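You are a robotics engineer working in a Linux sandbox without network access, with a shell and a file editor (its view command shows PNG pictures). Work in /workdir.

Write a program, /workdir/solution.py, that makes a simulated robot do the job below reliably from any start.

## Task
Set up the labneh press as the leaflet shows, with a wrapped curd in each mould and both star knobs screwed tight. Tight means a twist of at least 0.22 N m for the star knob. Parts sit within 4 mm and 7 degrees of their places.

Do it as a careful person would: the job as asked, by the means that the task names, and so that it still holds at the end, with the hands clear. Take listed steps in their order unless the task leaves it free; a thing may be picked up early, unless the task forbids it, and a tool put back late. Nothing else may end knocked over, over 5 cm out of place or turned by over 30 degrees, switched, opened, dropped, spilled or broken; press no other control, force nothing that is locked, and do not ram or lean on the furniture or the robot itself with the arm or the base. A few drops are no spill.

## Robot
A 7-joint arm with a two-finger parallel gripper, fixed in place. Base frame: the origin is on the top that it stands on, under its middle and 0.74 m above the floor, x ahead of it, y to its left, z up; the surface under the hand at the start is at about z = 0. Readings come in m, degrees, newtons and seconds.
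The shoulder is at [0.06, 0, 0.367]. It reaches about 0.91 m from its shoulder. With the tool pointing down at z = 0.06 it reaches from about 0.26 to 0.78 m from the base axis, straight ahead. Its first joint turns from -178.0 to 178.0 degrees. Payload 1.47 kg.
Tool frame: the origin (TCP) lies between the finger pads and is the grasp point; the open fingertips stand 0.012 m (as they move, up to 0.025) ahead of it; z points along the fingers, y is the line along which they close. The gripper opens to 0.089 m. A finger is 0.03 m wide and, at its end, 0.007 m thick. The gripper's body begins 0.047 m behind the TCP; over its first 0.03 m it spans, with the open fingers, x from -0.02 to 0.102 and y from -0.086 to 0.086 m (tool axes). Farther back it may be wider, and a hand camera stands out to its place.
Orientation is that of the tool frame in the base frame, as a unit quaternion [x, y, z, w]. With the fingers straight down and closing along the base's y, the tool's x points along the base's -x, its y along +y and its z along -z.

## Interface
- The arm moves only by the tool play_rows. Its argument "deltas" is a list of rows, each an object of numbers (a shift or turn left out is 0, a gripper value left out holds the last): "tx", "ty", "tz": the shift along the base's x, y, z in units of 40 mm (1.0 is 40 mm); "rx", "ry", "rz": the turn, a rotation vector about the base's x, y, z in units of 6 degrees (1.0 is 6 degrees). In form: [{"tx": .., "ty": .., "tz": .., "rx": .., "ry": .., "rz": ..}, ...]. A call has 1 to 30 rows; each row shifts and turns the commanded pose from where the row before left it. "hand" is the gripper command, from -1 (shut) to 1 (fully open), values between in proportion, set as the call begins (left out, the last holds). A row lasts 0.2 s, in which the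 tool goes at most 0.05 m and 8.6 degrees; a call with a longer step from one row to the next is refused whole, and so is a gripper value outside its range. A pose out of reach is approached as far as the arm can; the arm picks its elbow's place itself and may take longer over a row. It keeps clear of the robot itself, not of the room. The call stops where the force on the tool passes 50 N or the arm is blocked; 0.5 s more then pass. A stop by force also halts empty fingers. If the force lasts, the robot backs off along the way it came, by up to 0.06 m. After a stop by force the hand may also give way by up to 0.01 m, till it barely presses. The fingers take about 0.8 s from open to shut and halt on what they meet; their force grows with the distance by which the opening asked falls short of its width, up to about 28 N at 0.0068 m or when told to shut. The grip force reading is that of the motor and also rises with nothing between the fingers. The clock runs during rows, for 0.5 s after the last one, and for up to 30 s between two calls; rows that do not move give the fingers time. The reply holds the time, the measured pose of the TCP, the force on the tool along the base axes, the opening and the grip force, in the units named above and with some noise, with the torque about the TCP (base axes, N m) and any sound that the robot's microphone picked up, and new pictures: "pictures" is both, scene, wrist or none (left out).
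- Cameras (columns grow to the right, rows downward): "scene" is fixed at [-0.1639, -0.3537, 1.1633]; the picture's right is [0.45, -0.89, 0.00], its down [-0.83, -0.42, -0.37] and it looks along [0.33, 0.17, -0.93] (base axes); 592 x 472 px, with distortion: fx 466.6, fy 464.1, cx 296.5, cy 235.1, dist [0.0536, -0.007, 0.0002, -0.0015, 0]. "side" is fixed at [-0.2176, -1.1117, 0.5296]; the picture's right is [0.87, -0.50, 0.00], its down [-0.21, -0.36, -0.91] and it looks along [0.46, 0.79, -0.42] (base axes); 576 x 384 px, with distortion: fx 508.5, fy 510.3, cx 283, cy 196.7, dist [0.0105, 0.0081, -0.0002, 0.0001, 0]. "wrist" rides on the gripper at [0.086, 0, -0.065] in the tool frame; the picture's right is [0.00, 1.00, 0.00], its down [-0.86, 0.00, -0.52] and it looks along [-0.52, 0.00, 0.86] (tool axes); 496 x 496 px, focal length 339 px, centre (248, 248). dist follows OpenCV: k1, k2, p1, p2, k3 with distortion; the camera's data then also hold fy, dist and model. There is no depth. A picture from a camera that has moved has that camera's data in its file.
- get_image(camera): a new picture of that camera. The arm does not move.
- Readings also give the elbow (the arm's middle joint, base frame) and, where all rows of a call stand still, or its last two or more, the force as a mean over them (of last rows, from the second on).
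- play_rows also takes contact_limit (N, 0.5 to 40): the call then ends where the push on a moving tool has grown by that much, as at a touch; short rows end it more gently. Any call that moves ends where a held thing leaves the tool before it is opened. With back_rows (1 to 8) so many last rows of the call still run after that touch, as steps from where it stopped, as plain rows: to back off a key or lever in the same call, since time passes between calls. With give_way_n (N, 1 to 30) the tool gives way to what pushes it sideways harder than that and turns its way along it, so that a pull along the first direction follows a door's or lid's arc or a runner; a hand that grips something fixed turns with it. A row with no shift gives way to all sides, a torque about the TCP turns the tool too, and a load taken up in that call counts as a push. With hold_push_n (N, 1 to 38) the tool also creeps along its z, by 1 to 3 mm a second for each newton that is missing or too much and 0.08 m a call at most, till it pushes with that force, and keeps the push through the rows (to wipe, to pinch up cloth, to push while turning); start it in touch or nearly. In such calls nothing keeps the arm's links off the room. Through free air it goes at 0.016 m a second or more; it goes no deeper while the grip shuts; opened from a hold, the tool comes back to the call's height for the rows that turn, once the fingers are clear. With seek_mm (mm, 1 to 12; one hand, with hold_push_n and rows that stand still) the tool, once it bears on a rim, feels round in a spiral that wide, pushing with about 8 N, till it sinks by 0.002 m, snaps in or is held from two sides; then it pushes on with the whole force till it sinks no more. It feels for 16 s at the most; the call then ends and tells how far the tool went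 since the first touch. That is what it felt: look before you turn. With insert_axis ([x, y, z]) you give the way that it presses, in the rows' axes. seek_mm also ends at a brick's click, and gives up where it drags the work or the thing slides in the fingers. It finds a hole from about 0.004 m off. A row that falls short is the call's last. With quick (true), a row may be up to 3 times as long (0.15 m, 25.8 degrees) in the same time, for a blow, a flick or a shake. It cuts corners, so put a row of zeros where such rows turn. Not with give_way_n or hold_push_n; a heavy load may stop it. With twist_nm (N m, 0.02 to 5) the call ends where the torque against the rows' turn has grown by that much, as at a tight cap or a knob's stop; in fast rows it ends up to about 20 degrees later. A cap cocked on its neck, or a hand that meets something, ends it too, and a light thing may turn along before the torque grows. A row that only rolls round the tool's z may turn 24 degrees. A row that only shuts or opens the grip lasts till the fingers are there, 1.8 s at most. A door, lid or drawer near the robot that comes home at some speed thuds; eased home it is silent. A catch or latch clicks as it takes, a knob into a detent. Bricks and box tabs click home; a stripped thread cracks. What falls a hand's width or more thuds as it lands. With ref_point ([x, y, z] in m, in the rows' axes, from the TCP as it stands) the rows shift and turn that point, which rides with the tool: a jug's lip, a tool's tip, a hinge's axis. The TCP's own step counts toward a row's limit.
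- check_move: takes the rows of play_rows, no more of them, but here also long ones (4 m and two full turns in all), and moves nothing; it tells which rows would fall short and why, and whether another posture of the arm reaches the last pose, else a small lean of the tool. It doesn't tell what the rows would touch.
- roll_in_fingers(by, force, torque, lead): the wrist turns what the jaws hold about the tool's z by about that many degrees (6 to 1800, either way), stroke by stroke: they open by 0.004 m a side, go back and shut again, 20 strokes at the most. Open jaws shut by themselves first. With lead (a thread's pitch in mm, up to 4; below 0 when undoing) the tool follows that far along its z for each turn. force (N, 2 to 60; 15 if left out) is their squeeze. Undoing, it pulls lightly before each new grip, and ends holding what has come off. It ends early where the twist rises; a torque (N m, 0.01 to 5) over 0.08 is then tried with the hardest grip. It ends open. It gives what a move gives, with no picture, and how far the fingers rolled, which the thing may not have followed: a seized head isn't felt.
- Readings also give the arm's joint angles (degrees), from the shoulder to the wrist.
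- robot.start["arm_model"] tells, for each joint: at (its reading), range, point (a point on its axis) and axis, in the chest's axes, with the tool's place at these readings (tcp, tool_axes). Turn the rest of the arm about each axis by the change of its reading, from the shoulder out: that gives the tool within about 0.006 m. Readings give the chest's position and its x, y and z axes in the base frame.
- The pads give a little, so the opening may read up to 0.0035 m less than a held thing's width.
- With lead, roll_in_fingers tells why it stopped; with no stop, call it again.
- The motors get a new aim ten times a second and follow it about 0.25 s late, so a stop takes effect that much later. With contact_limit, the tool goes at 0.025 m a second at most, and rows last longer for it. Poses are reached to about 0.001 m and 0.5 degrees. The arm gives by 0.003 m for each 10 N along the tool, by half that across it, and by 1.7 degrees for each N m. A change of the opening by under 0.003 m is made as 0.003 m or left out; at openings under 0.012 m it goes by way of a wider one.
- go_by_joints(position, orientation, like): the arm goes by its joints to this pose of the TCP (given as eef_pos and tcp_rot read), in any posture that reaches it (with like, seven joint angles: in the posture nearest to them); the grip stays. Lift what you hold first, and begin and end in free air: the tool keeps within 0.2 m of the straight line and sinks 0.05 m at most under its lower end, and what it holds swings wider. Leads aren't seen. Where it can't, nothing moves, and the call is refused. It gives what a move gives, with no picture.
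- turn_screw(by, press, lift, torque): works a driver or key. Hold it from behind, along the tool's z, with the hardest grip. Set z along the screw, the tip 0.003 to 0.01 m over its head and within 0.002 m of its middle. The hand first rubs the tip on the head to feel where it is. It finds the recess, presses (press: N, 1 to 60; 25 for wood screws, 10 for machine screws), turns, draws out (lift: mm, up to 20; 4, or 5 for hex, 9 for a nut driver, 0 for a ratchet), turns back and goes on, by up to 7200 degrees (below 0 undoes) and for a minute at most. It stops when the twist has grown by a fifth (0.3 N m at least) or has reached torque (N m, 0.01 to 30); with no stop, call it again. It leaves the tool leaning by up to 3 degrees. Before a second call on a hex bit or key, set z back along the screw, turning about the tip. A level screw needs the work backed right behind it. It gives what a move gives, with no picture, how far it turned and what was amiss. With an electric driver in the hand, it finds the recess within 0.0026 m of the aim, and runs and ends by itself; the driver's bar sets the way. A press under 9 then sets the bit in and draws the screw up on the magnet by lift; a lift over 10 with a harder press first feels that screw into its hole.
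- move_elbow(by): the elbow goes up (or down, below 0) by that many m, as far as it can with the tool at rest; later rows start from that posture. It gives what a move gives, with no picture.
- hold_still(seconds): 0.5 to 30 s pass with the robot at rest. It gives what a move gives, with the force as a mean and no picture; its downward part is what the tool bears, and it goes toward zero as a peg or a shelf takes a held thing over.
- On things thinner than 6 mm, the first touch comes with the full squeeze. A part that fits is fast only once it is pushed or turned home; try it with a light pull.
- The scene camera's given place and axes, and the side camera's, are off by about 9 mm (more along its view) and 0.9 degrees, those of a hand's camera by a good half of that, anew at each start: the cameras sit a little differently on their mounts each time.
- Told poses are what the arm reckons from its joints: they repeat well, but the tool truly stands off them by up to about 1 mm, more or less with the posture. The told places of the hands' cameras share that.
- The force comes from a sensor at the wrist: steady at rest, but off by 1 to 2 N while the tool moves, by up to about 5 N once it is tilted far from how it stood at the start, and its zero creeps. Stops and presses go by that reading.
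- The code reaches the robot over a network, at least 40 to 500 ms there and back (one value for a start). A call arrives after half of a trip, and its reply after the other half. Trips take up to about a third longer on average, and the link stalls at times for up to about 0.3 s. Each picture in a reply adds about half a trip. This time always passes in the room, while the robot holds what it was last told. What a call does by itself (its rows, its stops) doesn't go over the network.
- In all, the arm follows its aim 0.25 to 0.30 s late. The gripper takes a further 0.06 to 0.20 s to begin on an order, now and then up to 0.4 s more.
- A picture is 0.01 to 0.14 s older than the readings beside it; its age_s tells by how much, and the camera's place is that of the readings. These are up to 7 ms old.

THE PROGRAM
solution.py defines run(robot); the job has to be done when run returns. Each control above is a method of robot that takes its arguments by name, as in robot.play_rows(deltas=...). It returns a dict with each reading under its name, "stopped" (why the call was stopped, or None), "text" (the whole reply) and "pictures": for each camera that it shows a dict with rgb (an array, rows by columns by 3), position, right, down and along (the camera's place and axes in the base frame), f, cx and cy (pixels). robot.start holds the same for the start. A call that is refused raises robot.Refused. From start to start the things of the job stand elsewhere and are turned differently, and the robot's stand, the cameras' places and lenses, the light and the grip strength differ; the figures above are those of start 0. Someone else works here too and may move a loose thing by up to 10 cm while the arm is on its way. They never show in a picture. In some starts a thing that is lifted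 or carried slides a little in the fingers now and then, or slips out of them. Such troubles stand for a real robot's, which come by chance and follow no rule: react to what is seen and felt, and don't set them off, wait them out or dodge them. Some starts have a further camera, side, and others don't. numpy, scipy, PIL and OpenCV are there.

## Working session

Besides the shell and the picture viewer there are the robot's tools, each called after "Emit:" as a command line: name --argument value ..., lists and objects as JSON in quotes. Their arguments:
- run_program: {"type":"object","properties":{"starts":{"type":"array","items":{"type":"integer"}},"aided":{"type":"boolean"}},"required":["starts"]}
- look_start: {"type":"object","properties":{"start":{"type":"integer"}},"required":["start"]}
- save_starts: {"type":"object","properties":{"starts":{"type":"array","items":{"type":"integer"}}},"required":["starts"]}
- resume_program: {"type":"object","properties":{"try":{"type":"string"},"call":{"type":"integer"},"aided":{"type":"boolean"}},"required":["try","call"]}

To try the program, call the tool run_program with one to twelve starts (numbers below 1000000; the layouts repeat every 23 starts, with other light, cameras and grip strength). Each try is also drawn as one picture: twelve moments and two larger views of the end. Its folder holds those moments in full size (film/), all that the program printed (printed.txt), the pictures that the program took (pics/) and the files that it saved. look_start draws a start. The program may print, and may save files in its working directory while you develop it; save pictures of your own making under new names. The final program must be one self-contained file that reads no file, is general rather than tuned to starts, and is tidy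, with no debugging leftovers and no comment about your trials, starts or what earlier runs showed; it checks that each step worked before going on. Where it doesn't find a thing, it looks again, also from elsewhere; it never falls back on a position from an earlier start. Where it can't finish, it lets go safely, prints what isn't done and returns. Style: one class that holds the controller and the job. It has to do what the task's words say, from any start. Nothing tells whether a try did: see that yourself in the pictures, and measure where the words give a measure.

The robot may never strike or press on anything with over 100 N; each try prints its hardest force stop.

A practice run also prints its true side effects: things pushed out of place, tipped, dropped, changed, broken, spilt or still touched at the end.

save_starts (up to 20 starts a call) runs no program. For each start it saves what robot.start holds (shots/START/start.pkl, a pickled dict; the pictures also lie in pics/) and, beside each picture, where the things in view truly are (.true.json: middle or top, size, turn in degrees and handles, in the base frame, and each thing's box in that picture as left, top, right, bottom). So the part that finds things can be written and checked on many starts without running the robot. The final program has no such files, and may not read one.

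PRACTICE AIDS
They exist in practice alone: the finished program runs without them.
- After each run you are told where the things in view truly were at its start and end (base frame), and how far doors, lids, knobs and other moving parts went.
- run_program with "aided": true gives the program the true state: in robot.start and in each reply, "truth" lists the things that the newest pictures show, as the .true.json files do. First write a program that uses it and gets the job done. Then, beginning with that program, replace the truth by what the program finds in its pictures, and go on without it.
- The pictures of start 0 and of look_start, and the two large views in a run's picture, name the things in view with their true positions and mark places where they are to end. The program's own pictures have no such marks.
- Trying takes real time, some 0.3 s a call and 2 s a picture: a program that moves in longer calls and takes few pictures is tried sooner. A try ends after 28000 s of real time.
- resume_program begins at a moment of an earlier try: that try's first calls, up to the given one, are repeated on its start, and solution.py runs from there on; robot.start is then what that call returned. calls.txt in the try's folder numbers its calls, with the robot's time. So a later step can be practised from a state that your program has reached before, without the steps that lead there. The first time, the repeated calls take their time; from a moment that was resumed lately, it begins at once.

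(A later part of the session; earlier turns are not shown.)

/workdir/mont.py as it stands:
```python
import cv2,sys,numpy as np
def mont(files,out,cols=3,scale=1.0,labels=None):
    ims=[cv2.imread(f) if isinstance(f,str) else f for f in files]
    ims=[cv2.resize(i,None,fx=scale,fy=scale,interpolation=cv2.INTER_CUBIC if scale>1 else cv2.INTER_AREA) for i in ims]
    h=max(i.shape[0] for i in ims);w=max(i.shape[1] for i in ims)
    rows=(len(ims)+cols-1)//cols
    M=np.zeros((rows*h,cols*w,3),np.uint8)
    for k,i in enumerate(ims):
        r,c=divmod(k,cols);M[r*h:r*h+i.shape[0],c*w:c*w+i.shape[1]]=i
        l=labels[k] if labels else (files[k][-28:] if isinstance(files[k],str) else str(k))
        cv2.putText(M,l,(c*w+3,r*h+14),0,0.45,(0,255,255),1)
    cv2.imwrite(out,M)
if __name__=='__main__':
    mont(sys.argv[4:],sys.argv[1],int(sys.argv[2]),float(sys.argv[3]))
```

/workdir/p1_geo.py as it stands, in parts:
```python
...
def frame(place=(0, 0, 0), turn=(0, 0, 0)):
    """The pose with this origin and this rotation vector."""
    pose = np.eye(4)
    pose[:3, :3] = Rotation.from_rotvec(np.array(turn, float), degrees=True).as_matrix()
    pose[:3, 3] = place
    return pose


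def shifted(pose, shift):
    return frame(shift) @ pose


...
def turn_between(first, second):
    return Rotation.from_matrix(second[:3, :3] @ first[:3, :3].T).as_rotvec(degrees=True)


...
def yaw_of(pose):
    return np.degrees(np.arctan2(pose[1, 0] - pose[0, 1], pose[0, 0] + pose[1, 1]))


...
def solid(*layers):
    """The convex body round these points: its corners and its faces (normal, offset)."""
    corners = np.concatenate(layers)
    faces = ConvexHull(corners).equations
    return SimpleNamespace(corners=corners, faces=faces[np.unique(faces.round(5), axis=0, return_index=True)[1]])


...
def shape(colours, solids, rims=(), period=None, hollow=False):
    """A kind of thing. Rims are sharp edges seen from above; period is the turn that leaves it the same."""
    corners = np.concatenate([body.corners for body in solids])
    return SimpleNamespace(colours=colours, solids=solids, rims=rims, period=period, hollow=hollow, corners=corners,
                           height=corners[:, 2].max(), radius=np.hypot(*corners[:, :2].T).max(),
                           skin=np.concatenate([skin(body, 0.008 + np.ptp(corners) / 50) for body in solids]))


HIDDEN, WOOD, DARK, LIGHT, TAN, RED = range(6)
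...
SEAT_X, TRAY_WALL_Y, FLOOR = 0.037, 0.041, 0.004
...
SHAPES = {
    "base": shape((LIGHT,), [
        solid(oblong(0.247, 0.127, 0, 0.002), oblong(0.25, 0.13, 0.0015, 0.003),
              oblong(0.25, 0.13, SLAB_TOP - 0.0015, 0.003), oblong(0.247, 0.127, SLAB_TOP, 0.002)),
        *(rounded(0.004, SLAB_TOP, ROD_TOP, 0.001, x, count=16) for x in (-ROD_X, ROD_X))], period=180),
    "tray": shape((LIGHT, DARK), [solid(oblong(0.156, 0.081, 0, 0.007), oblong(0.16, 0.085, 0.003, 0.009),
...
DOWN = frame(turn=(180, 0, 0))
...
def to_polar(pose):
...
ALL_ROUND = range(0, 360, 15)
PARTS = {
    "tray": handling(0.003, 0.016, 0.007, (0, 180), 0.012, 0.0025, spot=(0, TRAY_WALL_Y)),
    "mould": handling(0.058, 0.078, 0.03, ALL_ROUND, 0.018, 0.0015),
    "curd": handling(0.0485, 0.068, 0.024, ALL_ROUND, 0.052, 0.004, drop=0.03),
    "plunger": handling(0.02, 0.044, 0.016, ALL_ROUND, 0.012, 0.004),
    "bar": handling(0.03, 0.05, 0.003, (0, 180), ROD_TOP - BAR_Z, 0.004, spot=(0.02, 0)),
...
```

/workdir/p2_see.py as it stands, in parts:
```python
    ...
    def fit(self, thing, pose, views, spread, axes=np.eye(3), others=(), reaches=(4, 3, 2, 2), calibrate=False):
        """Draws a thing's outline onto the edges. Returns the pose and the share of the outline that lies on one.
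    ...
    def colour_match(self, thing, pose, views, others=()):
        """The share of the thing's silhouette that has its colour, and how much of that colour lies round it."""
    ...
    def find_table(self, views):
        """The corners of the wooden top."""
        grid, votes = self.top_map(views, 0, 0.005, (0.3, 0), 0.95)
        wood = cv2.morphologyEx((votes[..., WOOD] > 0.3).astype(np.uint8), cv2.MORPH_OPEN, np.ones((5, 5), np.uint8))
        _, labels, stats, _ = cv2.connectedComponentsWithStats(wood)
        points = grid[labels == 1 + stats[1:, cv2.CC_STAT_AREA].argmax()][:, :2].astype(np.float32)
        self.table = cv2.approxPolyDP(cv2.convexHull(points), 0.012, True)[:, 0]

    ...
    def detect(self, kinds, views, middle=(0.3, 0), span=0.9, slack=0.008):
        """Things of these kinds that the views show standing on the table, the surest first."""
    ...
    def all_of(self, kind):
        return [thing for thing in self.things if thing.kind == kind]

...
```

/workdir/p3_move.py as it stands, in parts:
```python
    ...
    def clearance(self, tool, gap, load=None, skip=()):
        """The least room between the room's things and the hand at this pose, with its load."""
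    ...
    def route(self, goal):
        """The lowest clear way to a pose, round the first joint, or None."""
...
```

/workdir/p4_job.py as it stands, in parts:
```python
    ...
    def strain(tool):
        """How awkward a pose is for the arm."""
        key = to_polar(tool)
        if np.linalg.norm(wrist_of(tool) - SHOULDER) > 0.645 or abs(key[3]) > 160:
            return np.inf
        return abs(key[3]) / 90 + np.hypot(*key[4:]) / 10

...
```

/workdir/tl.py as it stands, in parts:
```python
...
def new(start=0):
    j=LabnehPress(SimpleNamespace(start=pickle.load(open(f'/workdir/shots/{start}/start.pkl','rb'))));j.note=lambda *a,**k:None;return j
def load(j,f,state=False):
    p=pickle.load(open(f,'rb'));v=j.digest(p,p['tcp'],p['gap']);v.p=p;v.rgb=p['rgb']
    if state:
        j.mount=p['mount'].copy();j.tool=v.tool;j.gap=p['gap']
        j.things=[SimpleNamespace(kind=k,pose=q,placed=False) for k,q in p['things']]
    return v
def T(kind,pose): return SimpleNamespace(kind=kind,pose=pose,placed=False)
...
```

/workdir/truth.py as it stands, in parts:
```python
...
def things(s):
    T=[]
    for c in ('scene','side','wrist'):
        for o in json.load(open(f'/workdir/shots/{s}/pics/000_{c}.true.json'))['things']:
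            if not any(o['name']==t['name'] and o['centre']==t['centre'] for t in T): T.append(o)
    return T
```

View /workdir/start0/pics/000_scene.png

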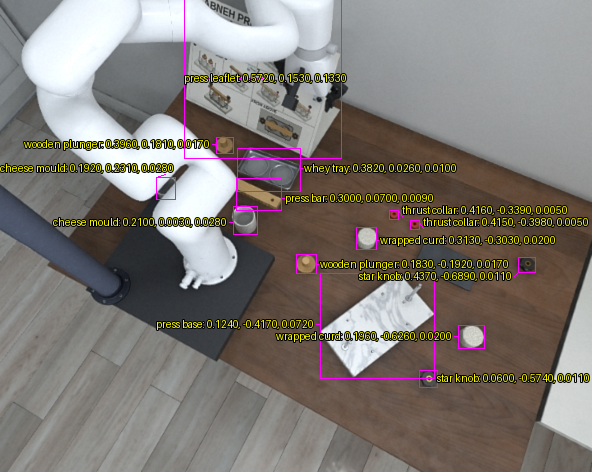

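```bash
cd /workdir && sed -n '/state 113/,/#135/p' runs/015_start3/log.txt | cut -c1-220; echo; head -40 runs/015_start1/log.txt | cut -c1-200
```

```text
==== install mould state 113
  #114 t224 play1 {'hand': 0.752808988764045} [0.2174, 0.1321, 0.1272] F [-0.3, 0.0, -0.1] g 0.078 0.0 q [53, -27, -23, 181, -24, 27, 2] {'joints allow': [180.0, -200.0]}
  #116 t230 play12  [0.4792, 0.23, 0.1121] F [-0.4, 0.1, 0.0] g 0.078 0.0 q [56, 26, -26, 126, 21, 32, -16] {'joints allow': [220.0, -210.0]}
  #117 t230 play1 {'pictures': 'wrist'} [0.479, 0.23, 0.1121] F [-0.4, 0.1, 0.0] g 0.078 0.2 q [56, 26, -26, 126, 21, 32, -16] {'joints allow': [220.0, -210.0]}
view 28
hover mould [0.4772 0.2292 0.    ] yaw -0.0 tilt 0.0 q 0.93 err [ 0.2 -0.8  0. ] true tilt 0 yaw 115.0
  #118 t232 play5  [0.4767, 0.2285, 0.0877] F [-0.2, 0.0, 0.0] g 0.078 0.1 q [54, 29, -24, 126, 24, 28, -18] {'joints allow': [220.0, -220.0]}
  #119 t235 play11 {'contact_limit': 6} [0.4779, 0.2299, 0.0523] F [-0.1, 0.1, 0.1] g 0.078 0.1 q [50, 34, -19, 124, 27, 25, -21] {'joints allow': [220.0, -220.0]}
  #120 t237 play1 {'hand': -1.0} [0.478, 0.2297, 0.0523] F [-0.4, -0.3, 0.1] g 0.0576 25.3 q [50, 35, -20, 124, 27, 25, -21] {'joints allow': [220.0, -220.0]}
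  #121 t238 play1 {'pictures': 'wrist'} [0.478, 0.2297, 0.0523] F [-0.4, -0.2, 0.2] g 0.0576 25.0 q [50, 35, -20, 124, 27, 25, -21] {'joints allow': [220.0, -220.0]}
view 29
held mould [0.4772 0.2293 0.001 ] yaw 0.0 tilt 0.3 q 0.84 err [ 0.2 -0.5  1. ] true tilt 0 yaw 115.0
   bias [ 0.4   0.   -1.02] [ 0.    0.27 -0.  ]
  #122 t240 play8  [0.4766, 0.2292, 0.1016] F [-0.3, 0.0, -0.2] g 0.0576 24.3 q [54, 27, -24, 127, 22, 30, -16] {'joints allow': [220.0, -220.0]}
TROUBLE the place for the mould is out of reach
   truth [([0.218, 0.133, 0.056], 0), ([0.476, 0.229, 0.078], 0)] tool [0.4766 0.2292 0.1016]
  #124 t242 play4  [0.4766, 0.2292, 0.1016] F [-0.3, 0.0, -0.2] g 0.0576 25.1 q [54, 27, -24, 127, 22, 30, -16] {'joints allow': [220.0, -220.0]}
  #126 t247 play5  [0.4433, 0.2389, 0.0816] F [-0.1, 0.0, -0.1] g 0.0576 25.0 q [56, 27, -22, 132, 23, 25, -15] {'joints allow': [220.0, -220.0]}
  #127 t248 play1 {'pictures': 'wrist'} [0.4433, 0.2389, 0.0816] F [-0.2, 0.0, 0.0] g 0.0576 25.3 q [56, 27, -22, 132, 23, 25, -15] {'joints allow': [220.0, -220.0]}
view 30
held mould [0.4425 0.2386 0.0294] yaw -0.0 tilt 0.2 q 0.84 err [-0.6 -0.3 -0.6] true tilt 0 yaw 115.0
   slide [ 0.05  0.   -0.05] [ 0.    0.01 -0.  ]
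  #128 t250 play4  [0.4423, 0.2384, 0.0647] F [-0.4, 0.2, -0.3] g 0.0576 24.7 q [55, 30, -21, 131, 27, 24, -18] {'joints allow': [220.0, -220.0]}
  #129 t252 play11 {'contact_limit': 4} [0.4425, 0.2388, 0.0523] F [0.1, 0.0, 0.4] g 0.0576 25.5 q [54, 32, -19, 130, 28, 22, -19] {'stopped': 'stopped in row 6: the force on the tool changed by as much as was aske', 'jo
  #130 t252 play1 {'hand': 0.5730337078651688} [0.4425, 0.2387, 0.0522] F [-0.2, 0.2, 0.1] g 0.0696 0.0 q [54, 32, -19, 130, 28, 22, -19] {'joints allow': [220.0, -220.0]}
  #131 t254 play6  [0.4424, 0.2383, 0.092] F [-0.6, 0.1, 0.0] g 0.0696 0.1 q [57, 25, -24, 132, 23, 27, -15] {'joints allow': [220.0, -220.0]}
  #132 t255 play1 {'hand': 0.752808988764045} [0.4424, 0.2383, 0.092] F [-0.6, 0.0, 0.0] g 0.0777 0.1 q [57, 25, -24, 132, 23, 27, -15] {'joints allow': [220.0, -220.0]}
  #134 t259 play4  [0.4412, 0.2386, 0.1114] F [-0.3, 0.0, 0.0] g 0.0777 0.0 q [59, 22, -26, 133, 20, 29, -12] {'joints allow': [220.0, -220.0]}
  #135 t260 play1 {'pictures': 'wrist'} [0.4412, 0.2386, 0.1114] F [-0.2, 0.0, 0.2] g 0.0777 0.1 q [59, 22, -26, 133, 20, 29, -12] {'joints allow': [220.0, -220.0]}

  #2 t6 play26  [0.4131, 0.1395, 0.36] F [0.2, -0.2, -0.3] g 0.0888 0.1 q [46, -20, -22, 130, -8, 69, 7] {'joints allow': [180.0, -230.0]}
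  #4 t12 play18  [0.1443, 0.4779, 0.4001] F [-0.9, 0.0, -0.3] g 0.0888 0.1 q [78, -21, 2, 141, 2, 24, -1] {'joints allow': [210.0, -220.0]}
  #5 t13 play1 {'pictures': 'wrist'} [0.1443, 0.4779, 0.4002] F [-0.9, 0.0, -0.3] g 0.0888 0.1 q [78, -21, 2, 141, 2, 24, -1] {'joints allow': [210.0, -220.0]}
view 1
  #7 t17 play14  [0.4569, 0.2777, 0.4009] F [-0.2, -0.6, -0.5] g 0.0888 0.2 q [48, -22, -12, 141, -10, 25, 8] {'joints allow': [210.0, -220.0]}
  #8 t18 play1 {'pictures': 'wrist'} [0.4568, 0.2778, 0.4008] F [-0.1, -0.6, -0.5] g 0.0888 0.0 q [48, -22, -12, 141, -10, 25, 8] {'joints allow': [210.0, -220.0]}
view 2
  #10 t23 play14  [0.5377, -0.0839, 0.3994] F [0.4, -0.2, -0.4] g 0.0888 0.0 q [17, -23, -26, 141, -22, 26, 16] {'joints allow': [220.0, -220.0]}
  #11 t24 play1 {'pictures': 'wrist'} [0.5377, -0.0839, 0.3994] F [0.3, 0.0, -0.4] g 0.0888 0.1 q [17, -23, -26, 141, -22, 26, 16] {'joints allow': [220.0, -220.0]}
view 3
  #13 t29 play14  [0.3381, -0.3973, 0.4006] F [0.8, 0.1, -0.2] g 0.0888 0.0 q [-13, -27, -40, 139, -36, 30, 26] {'joints allow': [220.0, -220.0]}
  #14 t30 play1 {'pictures': 'wrist'} [0.3383, -0.3972, 0.4006] F [0.7, 0.0, -0.4] g 0.0888 0.1 q [-13, -27, -40, 139, -36, 30, 26] {'joints allow': [220.0, -220.0]}
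view 4
  #16 t34 play14  [-0.0242, -0.4774, 0.3995] F [0.4, -0.1, -0.3] g 0.0888 0.1 q [-45, -34, -50, 138, -49, 35, 35] {'joints allow': [220.0, -220.0]}
  #17 t36 play1 {'pictures': 'wrist'} [-0.0241, -0.4775, 0.3995] F [0.4, -0.1, -0.3] g 0.0888 0.0 q [-45, -34, -50, 138, -49, 35, 35] {'joints allow': [220.0, -220.0]}
view 5
  #19 t40 play9  [0.0597, -0.3306, 0.3298] F [0.3, -0.3, -0.3] g 0.0888 0.1 q [-86, -36, -4, 151, -3, 55, 3] {'joints allow': [230.0, 0.0]}
  #20 t41 play1 {'pictures': 'wrist'} [0.0597, -0.3307, 0.3298] F [0.3, -0.1, -0.4] g 0.0888 0.1 q [-86, -36, -4, 151, -3, 55, 3] {'joints allow': [230.0, 0.0]}
view 6
  #22 t45 play13  [0.3298, -0.1884, 0.3297] F [0.2, -0.2, -0.3] g 0.0888 0.0 q [-52, -38, 16, 151, 12, 56, -10] {'joints allow': [230.0, -230.0]}
  #23 t47 play1 {'pictures': 'wrist'} [0.3298, -0.1885, 0.3298] F [0.4, -0.1, -0.3] g 0.0888 0.1 q [-52, -38, 16, 151, 12, 56, -10] {'joints allow': [230.0, -230.0]}
view 7
  #25 t51 play11  [0.385, 0.0567, 0.3299] F [0.1, -0.2, -0.4] g 0.0888 0.0 q [-15, -39, 22, 150, 17, 58, -14] {'joints allow': [10.0, -230.0]}
  #26 t52 play1 {'pictures': 'wrist'} [0.3851, 0.0567, 0.3299] F [-0.1, 0.0, -0.4] g 0.0888 0.1 q [-15, -39, 22, 150, 17, 58, -14] {'joints allow': [10.0, -230.0]}
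view 8
  #28 t56 play12  [0.2255, 0.2862, 0.3303] F [0.0, 0.0, -0.1] g 0.0888 0.0 q [17, -46, 36, 150, 31, 62, -26] {'joints allow': [30.0, -230.0]}
  #29 t57 play1 {'pictures': 'wrist'} [0.2256, 0.2861, 0.3303] F [0.0, -0.1, -0.1] g 0.0888 0.1 q [17, -46, 36, 150, 31, 62, -26] {'joints allow': [30.0, -230.0]}
view 9
Traceback (most recent call last):
  File "solution.py", line 1142, in run
    job.run()
    ~~~~~~~^^
  File "solution.py", line 1072, in run
    self.assemble()
    ~~~~~~~~~~~~~^^
  File "solution.py", line 1052, in assemble
    self.survey()
    ~~~~~~~~~~~^^
  File "solution.py", line 702, in survey
    raise Trouble("the press base or the leaflet is not to be seen")
```

View /workdir/runs/015_start3/rec123.jpg

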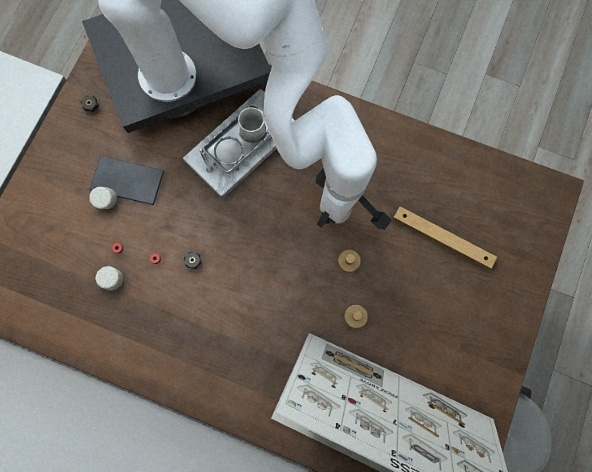

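```bash
cd /workdir && cat > /tmp/a.py <<'E'
from tl import *
j=new(3);S=pickle.load(open('runs/015_start3/state122_rec.pkl','rb'));j.__dict__.update(S)
j.reply={'joint angles':[54, 27, -24, 127, 22, 30, -16]}
tray=j.all_of('tray')[0];thing=j.held;part=PARTS['mould']
print(tray.pose,yaw_of(tray.pose),j.base.pose[:3,3],yaw_of(j.base.pose))
for yaw in ALL_ROUND:
    goal=tray.pose@frame((SEAT_X,0,FLOOR),(0,0,yaw));tool=goal@np.linalg.inv(thing.in_hand)
    wide=max(j.gap,part.width)+.012
    rooms=[j.clearance(shifted(tool,(0,0,z)),g) for z in (0,part.rise) for g in (j.gap,wide)]
    print(yaw,to_polar(tool).round(2),round(j.strain(tool),2),np.round(rooms,4), j.clearance(shifted(tool,(0,0,part.rise+.02)),j.gap,thing), (j.route(shifted(tool,(0,0,part.rise+.02))) is not None) if min(rooms)>0 else '')
E
python3 /tmp/a.py 2>&1 || (cp /tmp/a.py a.py; python3 a.py)
```

```text
[[ 0.371   0.9286 -0.      0.2316]
 [-0.9286  0.371   0.      0.0981]
 [ 0.      0.      1.      0.0236]
 [ 0.      0.      0.      1.    ]] -68.22163663457744 [0.2318 0.0981 0.    ] 112.46677872083377
0 [  0.2   18.71   0.08 -56.8    0.22  -0.29] 0.67 [-0.0058 -0.0058 -0.0058 -0.0058] -0.005835541638980785 
15 [  0.2   18.73   0.08 -41.83   0.28  -0.23] 0.5 [-0.0053 -0.0053 -0.0053 -0.0053] -0.005299893278899542 
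30 [  0.2   18.78   0.08 -26.87   0.33  -0.14] 0.33 [-0.0048 -0.0048 -0.0047 -0.0047] -0.004742163428529789 
45 [  0.2   18.84   0.08 -11.93   0.36  -0.05] 0.17 [-0.0042 -0.0042 -0.0042 -0.0042] -0.004200407023015218 
60 [ 0.2  18.9   0.08  3.    0.36  0.04] 0.07 [-0.0037 -0.0037 -0.0037 -0.0037] -0.0037115007533701783 
75 [ 0.2  18.98  0.08 17.93  0.34  0.13] 0.24 [-0.0033 -0.0033 -0.0033 -0.0033] -0.0033086445201473413 
90 [ 0.2  19.05  0.08 32.85  0.29  0.21] 0.4 [-0.003 -0.003 -0.003 -0.003] -0.0030191321289063933 
105 [ 0.2  19.12  0.08 47.78  0.23  0.28] 0.57 [-0.0029 -0.0029 -0.0029 -0.0029] -0.002862533432733433 
120 [ 0.2  19.18  0.08 62.72  0.15  0.33] 0.73 [-0.0029 -0.0029 -0.0029 -0.0029] -0.002849400993479495 
135 [ 0.2  19.23  0.08 77.67  0.06  0.36] 0.9 [-0.003 -0.003 -0.003 -0.003] -0.0029805800608241895 
150 [ 0.2  19.26  0.08 92.64 -0.04  0.36] 1.07 [-0.0032 -0.0032 -0.0032 -0.0032] -0.0032471626984304502 
165 [  0.2   19.28   0.08 107.63  -0.13   0.34] 1.23 [-0.0036 -0.0036 -0.0036 -0.0036] -0.0036310869229303766 
180 [  0.2   19.27   0.08 122.64  -0.21   0.29] 1.4 [-0.0041 -0.0041 -0.0041 -0.0041] -0.004106341834964944 
195 [  0.2   19.24   0.08 137.67  -0.28   0.23] 1.57 [-0.0046 -0.0046 -0.0046 -0.0046] -0.004640702171935851 
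210 [  0.2   19.2    0.08 152.71  -0.33   0.15] 1.73 [-0.0052 -0.0052 -0.0052 -0.0052] -0.005197882610688598 
225 [  0.2   19.14   0.08 167.77  -0.36   0.06] inf [-0.0057 -0.0057 -0.0057 -0.0057] -0.005739975153782301 
240 [   0.2    19.07    0.08 -177.16   -0.36   -0.04] inf [-0.0062 -0.0062 -0.0062 -0.0062] -0.006230013166909215 
255 [   0.19   18.99    0.08 -162.09   -0.34   -0.13] inf [-0.0066 -0.0066 -0.0066 -0.0066] -0.006634493901041816 
270 [   0.2    18.92    0.08 -147.01   -0.29   -0.21] 1.67 [-0.0069 -0.0069 -0.0069 -0.0069] -0.006925688543836878 
285 [   0.2    18.85    0.08 -131.94   -0.23   -0.28] 1.5 [-0.0071 -0.0071 -0.0071 -0.0071] -0.0070835763598279256 
300 [   0.2    18.79    0.08 -116.88   -0.14   -0.33] 1.33 [-0.0071 -0.0071 -0.0071 -0.0071] -0.007097258967045356 
315 [   0.2    18.74    0.08 -101.83   -0.05   -0.36] 1.17 [-0.007 -0.007 -0.007 -0.007] -0.0069657434217602066 
330 [  0.2   18.71   0.08 -86.8    0.04  -0.36] 1.0 [-0.0067 -0.0067 -0.0067 -0.0067] -0.006698027943964263 
345 [  0.2   18.7    0.08 -71.79   0.13  -0.34] 0.83 [-0.0069 -0.0069 -0.0063 -0.0063] -0.006312478462208143 
```

```bash
cd /workdir && ls runs/015_start2/*curd* runs/015_start0/*curd*; python3 mont.py /tmp/m.png 4 0.8 $(ls runs/015_start2/*held_curd* | head -4) $(ls runs/015_start0/*held_curd* | head -4)
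```

```text
runs/015_start0/o033_hover_curd.jpg
runs/015_start0/o034_held_curd.jpg
runs/015_start0/o035_held_curd.jpg
runs/015_start0/o036_placed_curd.jpg
runs/015_start0/o037_hover_curd.jpg
runs/015_start0/o038_held_curd.jpg
runs/015_start0/o039_held_curd.jpg
runs/015_start0/o040_held_curd.jpg
runs/015_start0/o041_held_curd.jpg
runs/015_start0/o042_held_curd.jpg
runs/015_start0/o043_held_curd.jpg
runs/015_start2/o029_hover_curd.jpg
runs/015_start2/o030_held_curd.jpg
runs/015_start2/o031_held_curd.jpg
runs/015_start2/o032_placed_curd.jpg
runs/015_start2/o033_hover_curd.jpg
runs/015_start2/o034_held_curd.jpg
runs/015_start2/o035_held_curd.jpg
runs/015_start2/o036_held_curd.jpg
runs/015_start2/o037_held_curd.jpg
runs/015_start2/o038_held_curd.jpg
runs/015_start2/o039_placed_curd.jpg
```

View /tmp/m.png

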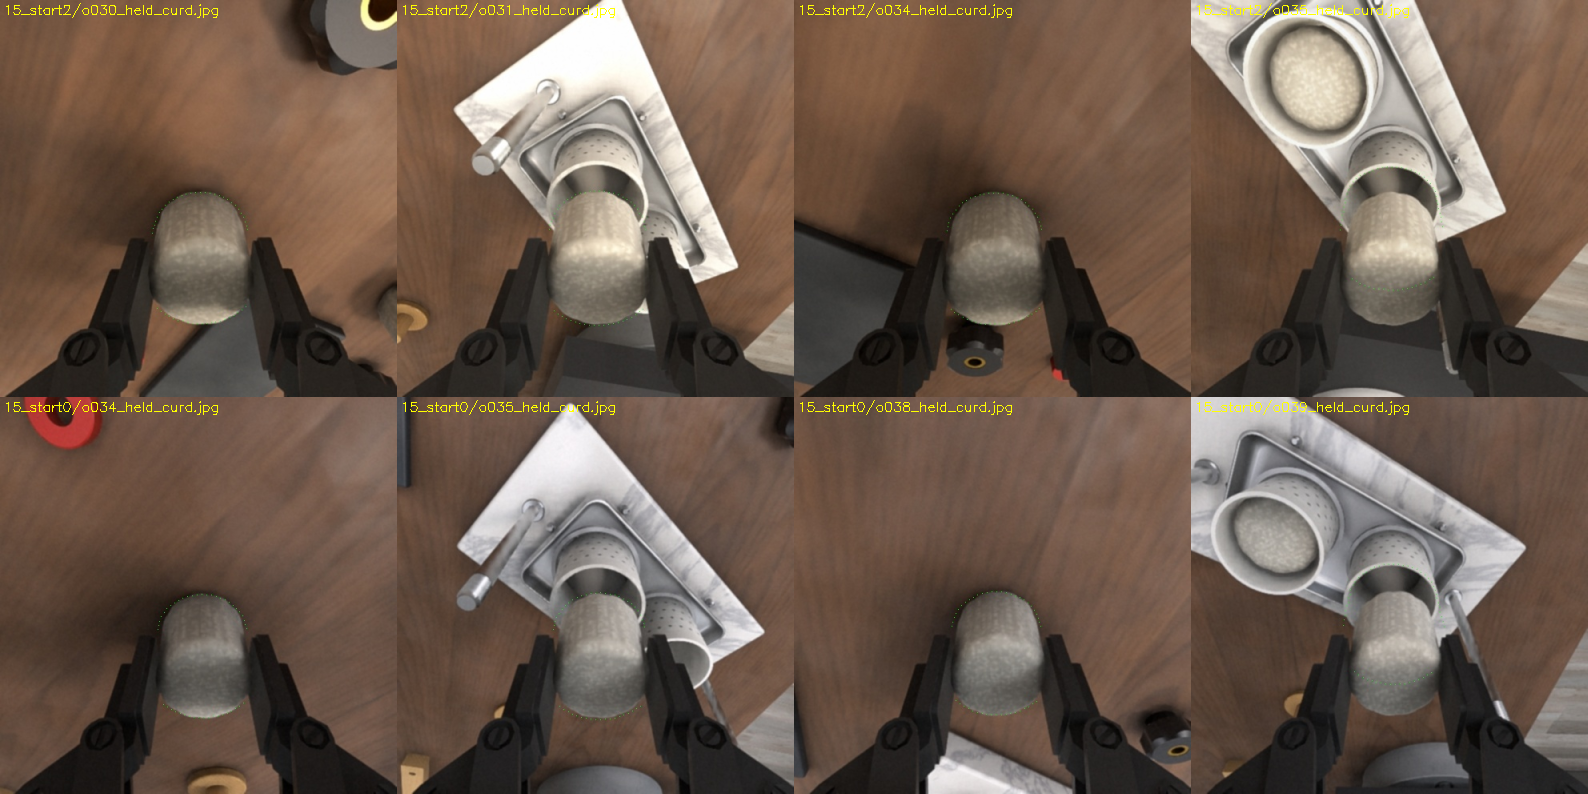

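```bash
cd /workdir && sed -n '/install curd/,/install plunger/p' runs/015_start2/log.txt | cut -c1-150 | head -48; python3 mont.py /tmp/m.png 3 1.0 runs/015_start2/o029_hover_curd.jpg runs/015_start2/o032_placed_curd.jpg runs/015_start2/o035_held_curd.jpg runs/015_start0/o033_hover_curd.jpg runs/015_start0/o036_placed_curd.jpg runs/015_start0/o039_held_curd.jpg; cat runs/015_start2/printed.txt | tail -5
```

```text
==== install curd state 112
  #113 t216 play1 {'hand': 0.5280898876404496} [0.0981, -0.2272, 0.1285] F [-0.9, -0.6, 0.0] g 0.0697 0.1 q [-52, -23, -41, 175, -35, 27, 15] {'joints
  #115 t224 play22  [0.4342, -0.5148, 0.107] F [-0.6, -0.2, 0.5] g 0.0697 0.1 q [-40, 50, -19, 83, 19, 50, -4] {'joints allow': [200.0, -200.0]}
  #116 t225 play1 {'pictures': 'wrist'} [0.4341, -0.5148, 0.107] F [-0.5, -0.1, 0.2] g 0.0697 0.0 q [-40, 50, -19, 83, 19, 50, -4] {'joints allow': [2
view 29
hover curd [ 0.4329 -0.5144 -0.    ] yaw 0.0 tilt 0.0 q 0.67 err [-0.1 -0.4 -0. ] true tilt 0 yaw -179.0
  #117 t226 play5  [0.433, -0.5144, 0.073] F [-0.6, 0.0, 0.1] g 0.0697 0.0 q [-41, 54, -18, 82, 20, 47, -5] {'joints allow': [200.0, -200.0]}
  #118 t229 play9 {'contact_limit': 6} [0.4331, -0.5148, 0.0479] F [-0.8, -0.6, 0.4] g 0.0697 0.1 q [-41, 56, -17, 82, 20, 44, -6] {'joints allow': [2
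  #119 t230 play1 {'hand': -0.08988764044943809} [0.4333, -0.515, 0.0488] F [-0.6, -0.4, 2.7] g 0.0428 4.0 q [-41, 57, -17, 82, 20, 45, -5] {'joints a
  #120 t231 play1 {'pictures': 'wrist'} [0.4333, -0.515, 0.0488] F [-0.6, -0.9, 2.8] g 0.0425 3.3 q [-41, 56, -17, 82, 20, 45, -5] {'joints allow': [2
view 30
held curd [ 0.4313 -0.5122 -0.0016] yaw -0.1 tilt 3.4 q 0.41 err [-1.   1.9 -1.7] true tilt 0 yaw -179.0
   bias [-2.97  0.    2.54] [ 0.   -3.23 -0.  ]
  #121 t233 play8  [0.4323, -0.5138, 0.096] F [-0.7, -0.4, -0.3] g 0.0422 3.1 q [-40, 51, -18, 83, 19, 49, -5] {'joints allow': [200.0, -200.0]}
  #123 t241 play21  [0.1526, -0.278, 0.1509] F [-0.3, 0.0, -0.2] g 0.0422 3.2 q [-41, -14, -34, 164, -16, 29, 13] {'joints allow': [170.0, -220.0]}
  #124 t242 play1 {'pictures': 'wrist'} [0.1527, -0.2781, 0.151] F [-0.3, -0.1, 0.1] g 0.0422 3.4 q [-41, -14, -34, 164, -16, 29, 13] {'joints allow':
view 31
held curd [ 0.1526 -0.2769  0.1026] yaw -13.3 tilt 1.4 q 0.44 err [-0.3  0.6  0.6] true tilt 1 yaw 168.0
   slide [-0.77  0.    0.42] [-0.  -1.3 -0. ]
host mould [ 0.153  -0.2783  0.0278] yaw -73.4 tilt 0.0 q 0.90 err [ 0.   0.7 -0.2] true tilt 0 yaw -109.0
   host change [ 0.39 -0.95  0.27]
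  #125 t243 play4  [0.1531, -0.2784, 0.1368] F [-0.5, -0.1, -0.5] g 0.0422 2.8 q [-41, -11, -35, 166, -16, 23, 13] {'joints allow': [170.0, -220.0]}
   aim error [ 0.16 -0.06  0.63]
  #126 t246 play12 {'contact_limit': 5} [0.1528, -0.278, 0.1099] F [-0.2, -0.3, -0.6] g 0.0422 3.4 q [-36, -3, -37, 166, -6, 15, 6] {'joints allow': [
   contact False [-0.14  0.34 -0.27]
  #127 t247 play1 {'hand': 0.3595505617977528} [0.1529, -0.278, 0.1099] F [-0.5, -0.2, 0.4] g 0.0598 0.0 q [-36, -3, -37, 166, -6, 15, 6] {'joints all
  #128 t249 play6  [0.1523, -0.2781, 0.1609] F [-0.7, -0.2, 0.5] g 0.0598 0.1 q [-43, -18, -33, 165, -19, 30, 15] {'joints allow': [220.0, -220.0]}
  #129 t250 play1 {'pictures': 'wrist'} [0.1523, -0.278, 0.1609] F [-0.6, -0.1, 0.4] g 0.0598 0.0 q [-43, -18, -33, 165, -19, 30, 15] {'joints allow':
view 32
placed curd [ 0.1542 -0.2786  0.0318] yaw -13.4 tilt 0.0 q 0.54 err [ 2.2  1.4 -1.2] true tilt 0 yaw 167.0
   placed change [ 1.12 -0.24 -0.  ]
==== install curd state 129
  #130 t251 play1 {'hand': 0.5280898876404496} [0.1524, -0.2779, 0.162] F [-0.8, 0.1, 0.5] g 0.068 0.1 q [-43, -18, -33, 165, -20, 30, 16] {'joints al
  #132 t257 play16  [0.2893, -0.5344, 0.1065] F [-0.7, 0.0, 0.2] g 0.068 0.0 q [-46, 42, -24, 100, 24, 43, -22] {'joints allow': [220.0, -200.0]}
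  #133 t258 play1 {'pictures': 'wrist'} [0.2893, -0.5344, 0.1067] F [-0.6, -0.2, 0.3] g 0.068 0.1 q [-46, 42, -24, 100, 24, 43, -22] {'joints allow': 
view 33
hover curd [ 0.2887 -0.5335 -0.    ] yaw 0.0 tilt 0.0 q 0.72 err [-0.3 -0.5 -0. ] true tilt 0 yaw -95.0
  #134 t260 play5  [0.2893, -0.5331, 0.073] F [-0.7, -0.6, -0.2] g 0.068 0.1 q [-47, 46, -23, 99, 25, 40, -23] {'joints allow': [220.0, -200.0]}
  #135 t262 play9 {'contact_limit': 6} [0.2882, -0.5346, 0.0475] F [-0.2, -0.1, 0.4] g 0.068 0.1 q [-48, 49, -21, 98, 26, 38, -24] {'joints allow': [2
  #136 t263 play1 {'hand': -0.08988764044943809} [0.2883, -0.5349, 0.0482] F [-0.3, 0.0, 2.2] g 0.0422 4.0 q [-48, 49, -21, 98, 26, 38, -24] {'joints 
  #137 t264 play1 {'pictures': 'wrist'} [0.2883, -0.5349, 0.0482] F [-0.2, -0.1, 2.6] g 0.0415 3.4 q [-48, 49, -21, 98, 26, 38, -24] {'joints allow': 
view 34
held curd [ 0.2865 -0.5319 -0.0019] yaw -0.0 tilt 2.6 q 0.46 err [-1.1  1.4 -1.9] true tilt 0 yaw -94.0
   bias [-2.82  0.    2.56] [ 0.   -2.59  0.  ]
  #138 t266 play8  [0.2886, -0.5329, 0.0965] F [-0.6, 0.5, -0.8] g 0.0415 2.8 q [-46, 43, -24, 100, 24, 42, -22] {'joints allow': [220.0, -200.0]}
  #140 t272 play16  [0.0984, -0.2276, 0.1516] F [-1.0, -0.2, -0.6] g 0.0415 3.0 q [-55, -31, -36, 175, -31, 35, 13] {'joints allow': [200.0, -210.0]}
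  #141 t272 play1 {'pictures': 'wrist'} [0.0984, -0.2276, 0.1516] F [-0.9, -0.2, -0.5] g 0.0415 2.9 q [-55, -31, -36, 175, -31, 35, 13] {'joints allow
view 35
    ~~~~~~~~~~~^^^^^^^^^^^^^^^^^^^^^^^^^^^^^^^
  File "solution.py", line 756, in search
    raise Trouble(f"a {kind} is not to be seen")
<run_path>.Trouble: a curd is not to be seen
```

View /tmp/m.png

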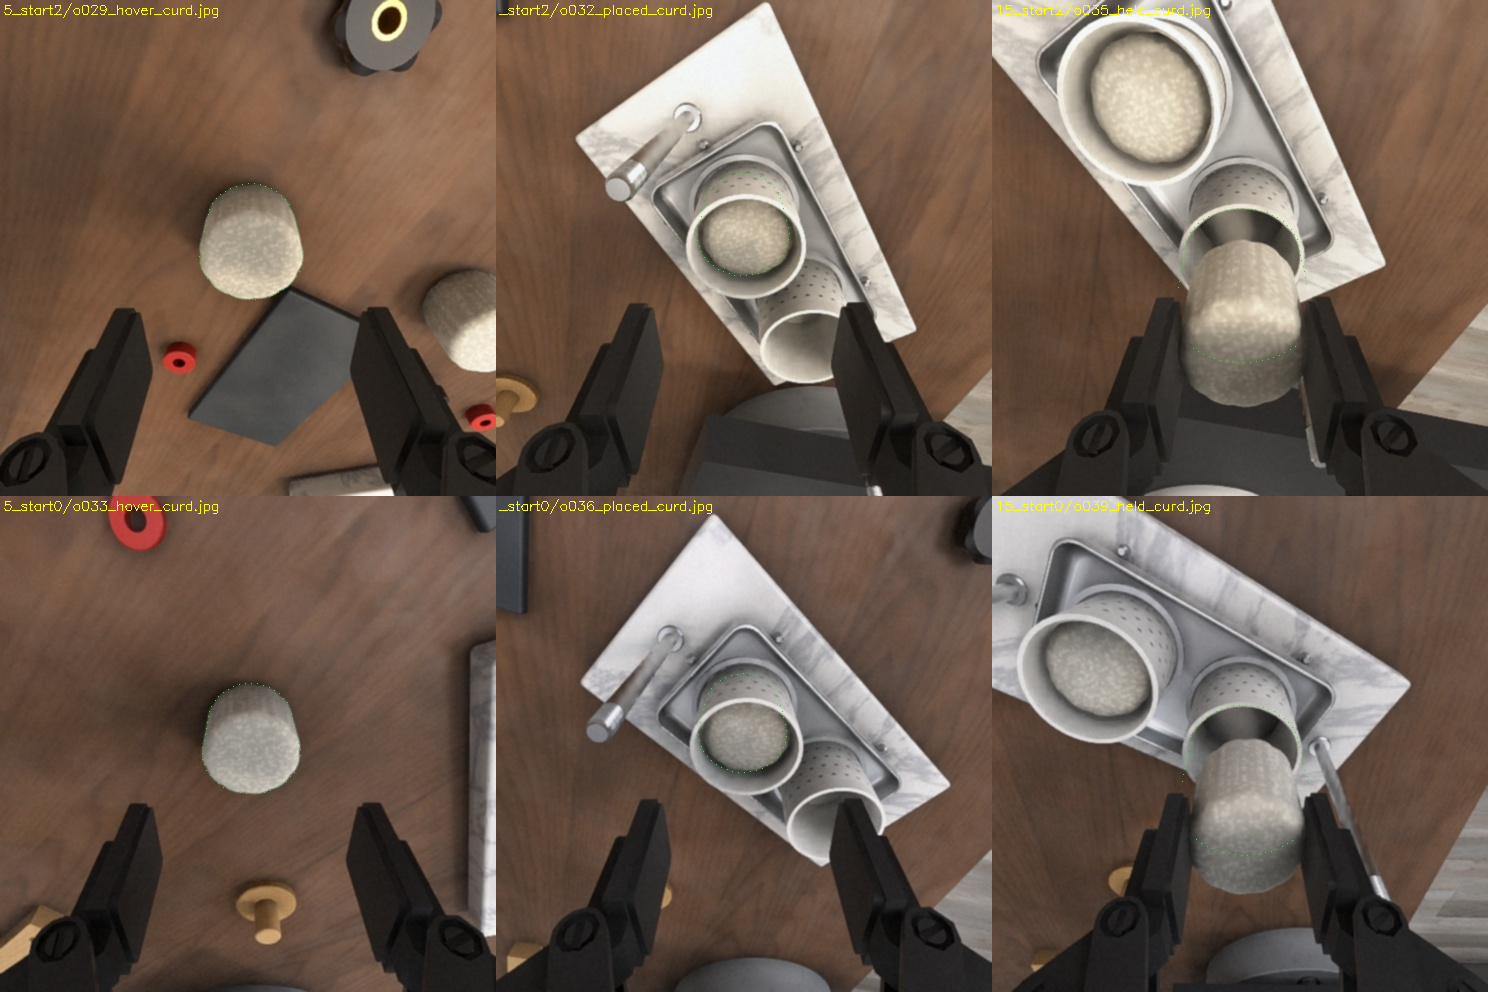

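```bash
cd /workdir && cat > a.py <<'E'
from tl import *
j=new(2)
base=SHAPES['curd'].solids[0].corners
data=[]
for f in ['015_start2/v030','015_start2/v034','015_start0/v034','015_start0/v038']:
    v=load(j,f'runs/{f}.pkl',True);ih=v.p['held'][1]
    ih=frame(ih[:3,3])@DOWN
    data.append((v,ih,j.mount.copy()));print(v.gap,ih[:3,3])
res=[]
for sx in (1,1.03,1.06,1.09,1.12):
  for sy in (.84,.87,.9,.93):
    for sz in (1,1.03,1.06,1.09):
        SHAPES['sq']=shape((LIGHT,),[solid((base-[0,0,.02])*[sx,sy,sz]+[0,0,.02])])
        q=[];d=[]
        for v,ih,m in data:
            j.mount=m.copy();t=T('sq',v.tool@ih)
            p,s=j.fit(t,t.pose,[v],(.003,0,.003,0,4,0),v.tool[:3,:3]);q.append(s);seen=np.linalg.inv(v.tool)@p
            d.append(np.r_[(seen-ih)[:3,3]*1000,turn_between(ih,seen)[1]])
        res.append((np.mean(q),sx,sy,sz,np.mean(d,0).round(1)))
for r in sorted(res,key=lambda r:-r[0])[:12]:print(r)
E
python3 a.py
```

```text
0.0425 [-0.0005 -0.      0.0479]
0.0415 [-0.0006 -0.      0.0475]
0.042 [-0.0009 -0.      0.0471]
0.0413 [ 0.0003 -0.      0.0474]
(np.float64(0.7965603717905607), 1, 0.9, 1, array([-1.7,  0. ,  1.9, -0.7]))
(np.float64(0.771281656968667), 1.03, 0.93, 1, array([-3.8,  0. ,  3.7, -1.4]))
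(np.float64(0.7657684443171936), 1, 0.93, 1.03, array([-3.5,  0. ,  3.6, -2.2]))
(np.float64(0.7596945749121791), 1.06, 0.93, 1, array([-4.3,  0. ,  4.6,  0.2]))
(np.float64(0.7299457428767773), 1, 0.9, 1.03, array([-2.4,  0. ,  3. , -0.3]))
(np.float64(0.7230383636633637), 1.03, 0.9, 1, array([-2.4,  0. ,  2.9,  1.1]))
(np.float64(0.7115171075200866), 1, 0.93, 1, array([-2.9,  0. ,  2.6, -2.7]))
(np.float64(0.6816946961974332), 1, 0.87, 1, array([-0.4,  0. ,  1.3,  2. ]))
(np.float64(0.6716134059084324), 1.03, 0.93, 1.03, array([-3.9,  0. ,  3.7, -1.1]))
(np.float64(0.6610073882008762), 1.06, 0.9, 1, array([-2.8,  0. ,  3.7,  3.2]))
(np.float64(0.6593744125944249), 1.03, 0.9, 1.03, array([-3. ,  0. ,  4. ,  1.8]))
(np.float64(0.6574383753884854), 1.09, 0.93, 1, array([-4.3,  0. ,  4.9, -0.3]))
```

```bash
cd /workdir && cat > a.py <<'E'
from tl import *
j=new(1)
V=[load(j,f'runs/015_start1/v{k:03d}.pkl') for k in range(1,10)]
j.find_table(V);print(j.table)
for t in j.detect(['leaflet','base'],V,slack=.016): print(t.kind,t.pose[:3,3],yaw_of(t.pose),t.quality, j.fit(t,t.pose,V,(.005,.005,0,0,0,5))[1], j.colour_match(t,t.pose,V))
print([(o['name'],o['centre'],o['yaw']) for o in V[0].p['truth'] if 1][:3])
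print([o for o in things(1).items()][:0] if isinstance(things(1),dict) else [(o['name'],o['centre'],o['yaw']) for o in things(1) if 'base' in o['name'] or 'leaf' in o['name']])
cv2.imwrite('/tmp/m.png',cv2.resize(np.vstack([np.hstack([v.rgb[...,::-1] for v in V[k:k+3]]) for k in (0,3,6)]),None,fx=.8,fy=.8))
E
python3 a.py
```

```text
[[ 0.485  0.605]
 [-0.125  0.605]
 [-0.125 -0.625]
 [ 0.7   -0.625]
 [ 0.7    0.265]]
base [ 0.1892 -0.2027 -0.    ] 83.76893075243322 0.514578511854558 0.5825771324863884 (np.float64(0.8941280188074375), np.float64(0.0))
base [0.5421 0.4215 0.    ] 87.73621248569027 0.24283911489338592 0.4744318181818182 (np.float64(0.8532882939238501), np.float64(0.4816792040766804))
leaflet [0.5747 0.3722 0.    ] -90.8473723221278 0.1687750602747802 0.42124542124542125 (np.float64(0.953175982820968), np.float64(0.5482566248256625))
base [0.1307 0.0903 0.    ] -2.475234613621315 0.12276788201362877 0.4107883817427386 (np.float64(0.3568323081382242), np.float64(0.15806304248515304))
leaflet [ 0.0937 -0.1005 -0.    ] -43.791120064283284 0.06764351523768876 0.15119363395225463 (np.float64(0.6404839934263006), np.float64(0.37102342786683107))
base [ 0.2742  0.0584 -0.    ] 139.77613131614893 0.04022740145995658 0.18208092485549132 (np.float64(0.23672551007652884), np.float64(0.025890309626968193))
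[('press base', [0.187, -0.199, 0.072], -96.0), ('whey tray', [0.214, 0.09, 0.01], -93.0), ('press bar', [0.302, 0.269, 0.009], -91.0)]
[('press base', [0.187, -0.199, 0.072], -96.0), ('press leaflet', [0.565, 0.362, 0.133], -92.0)]
```

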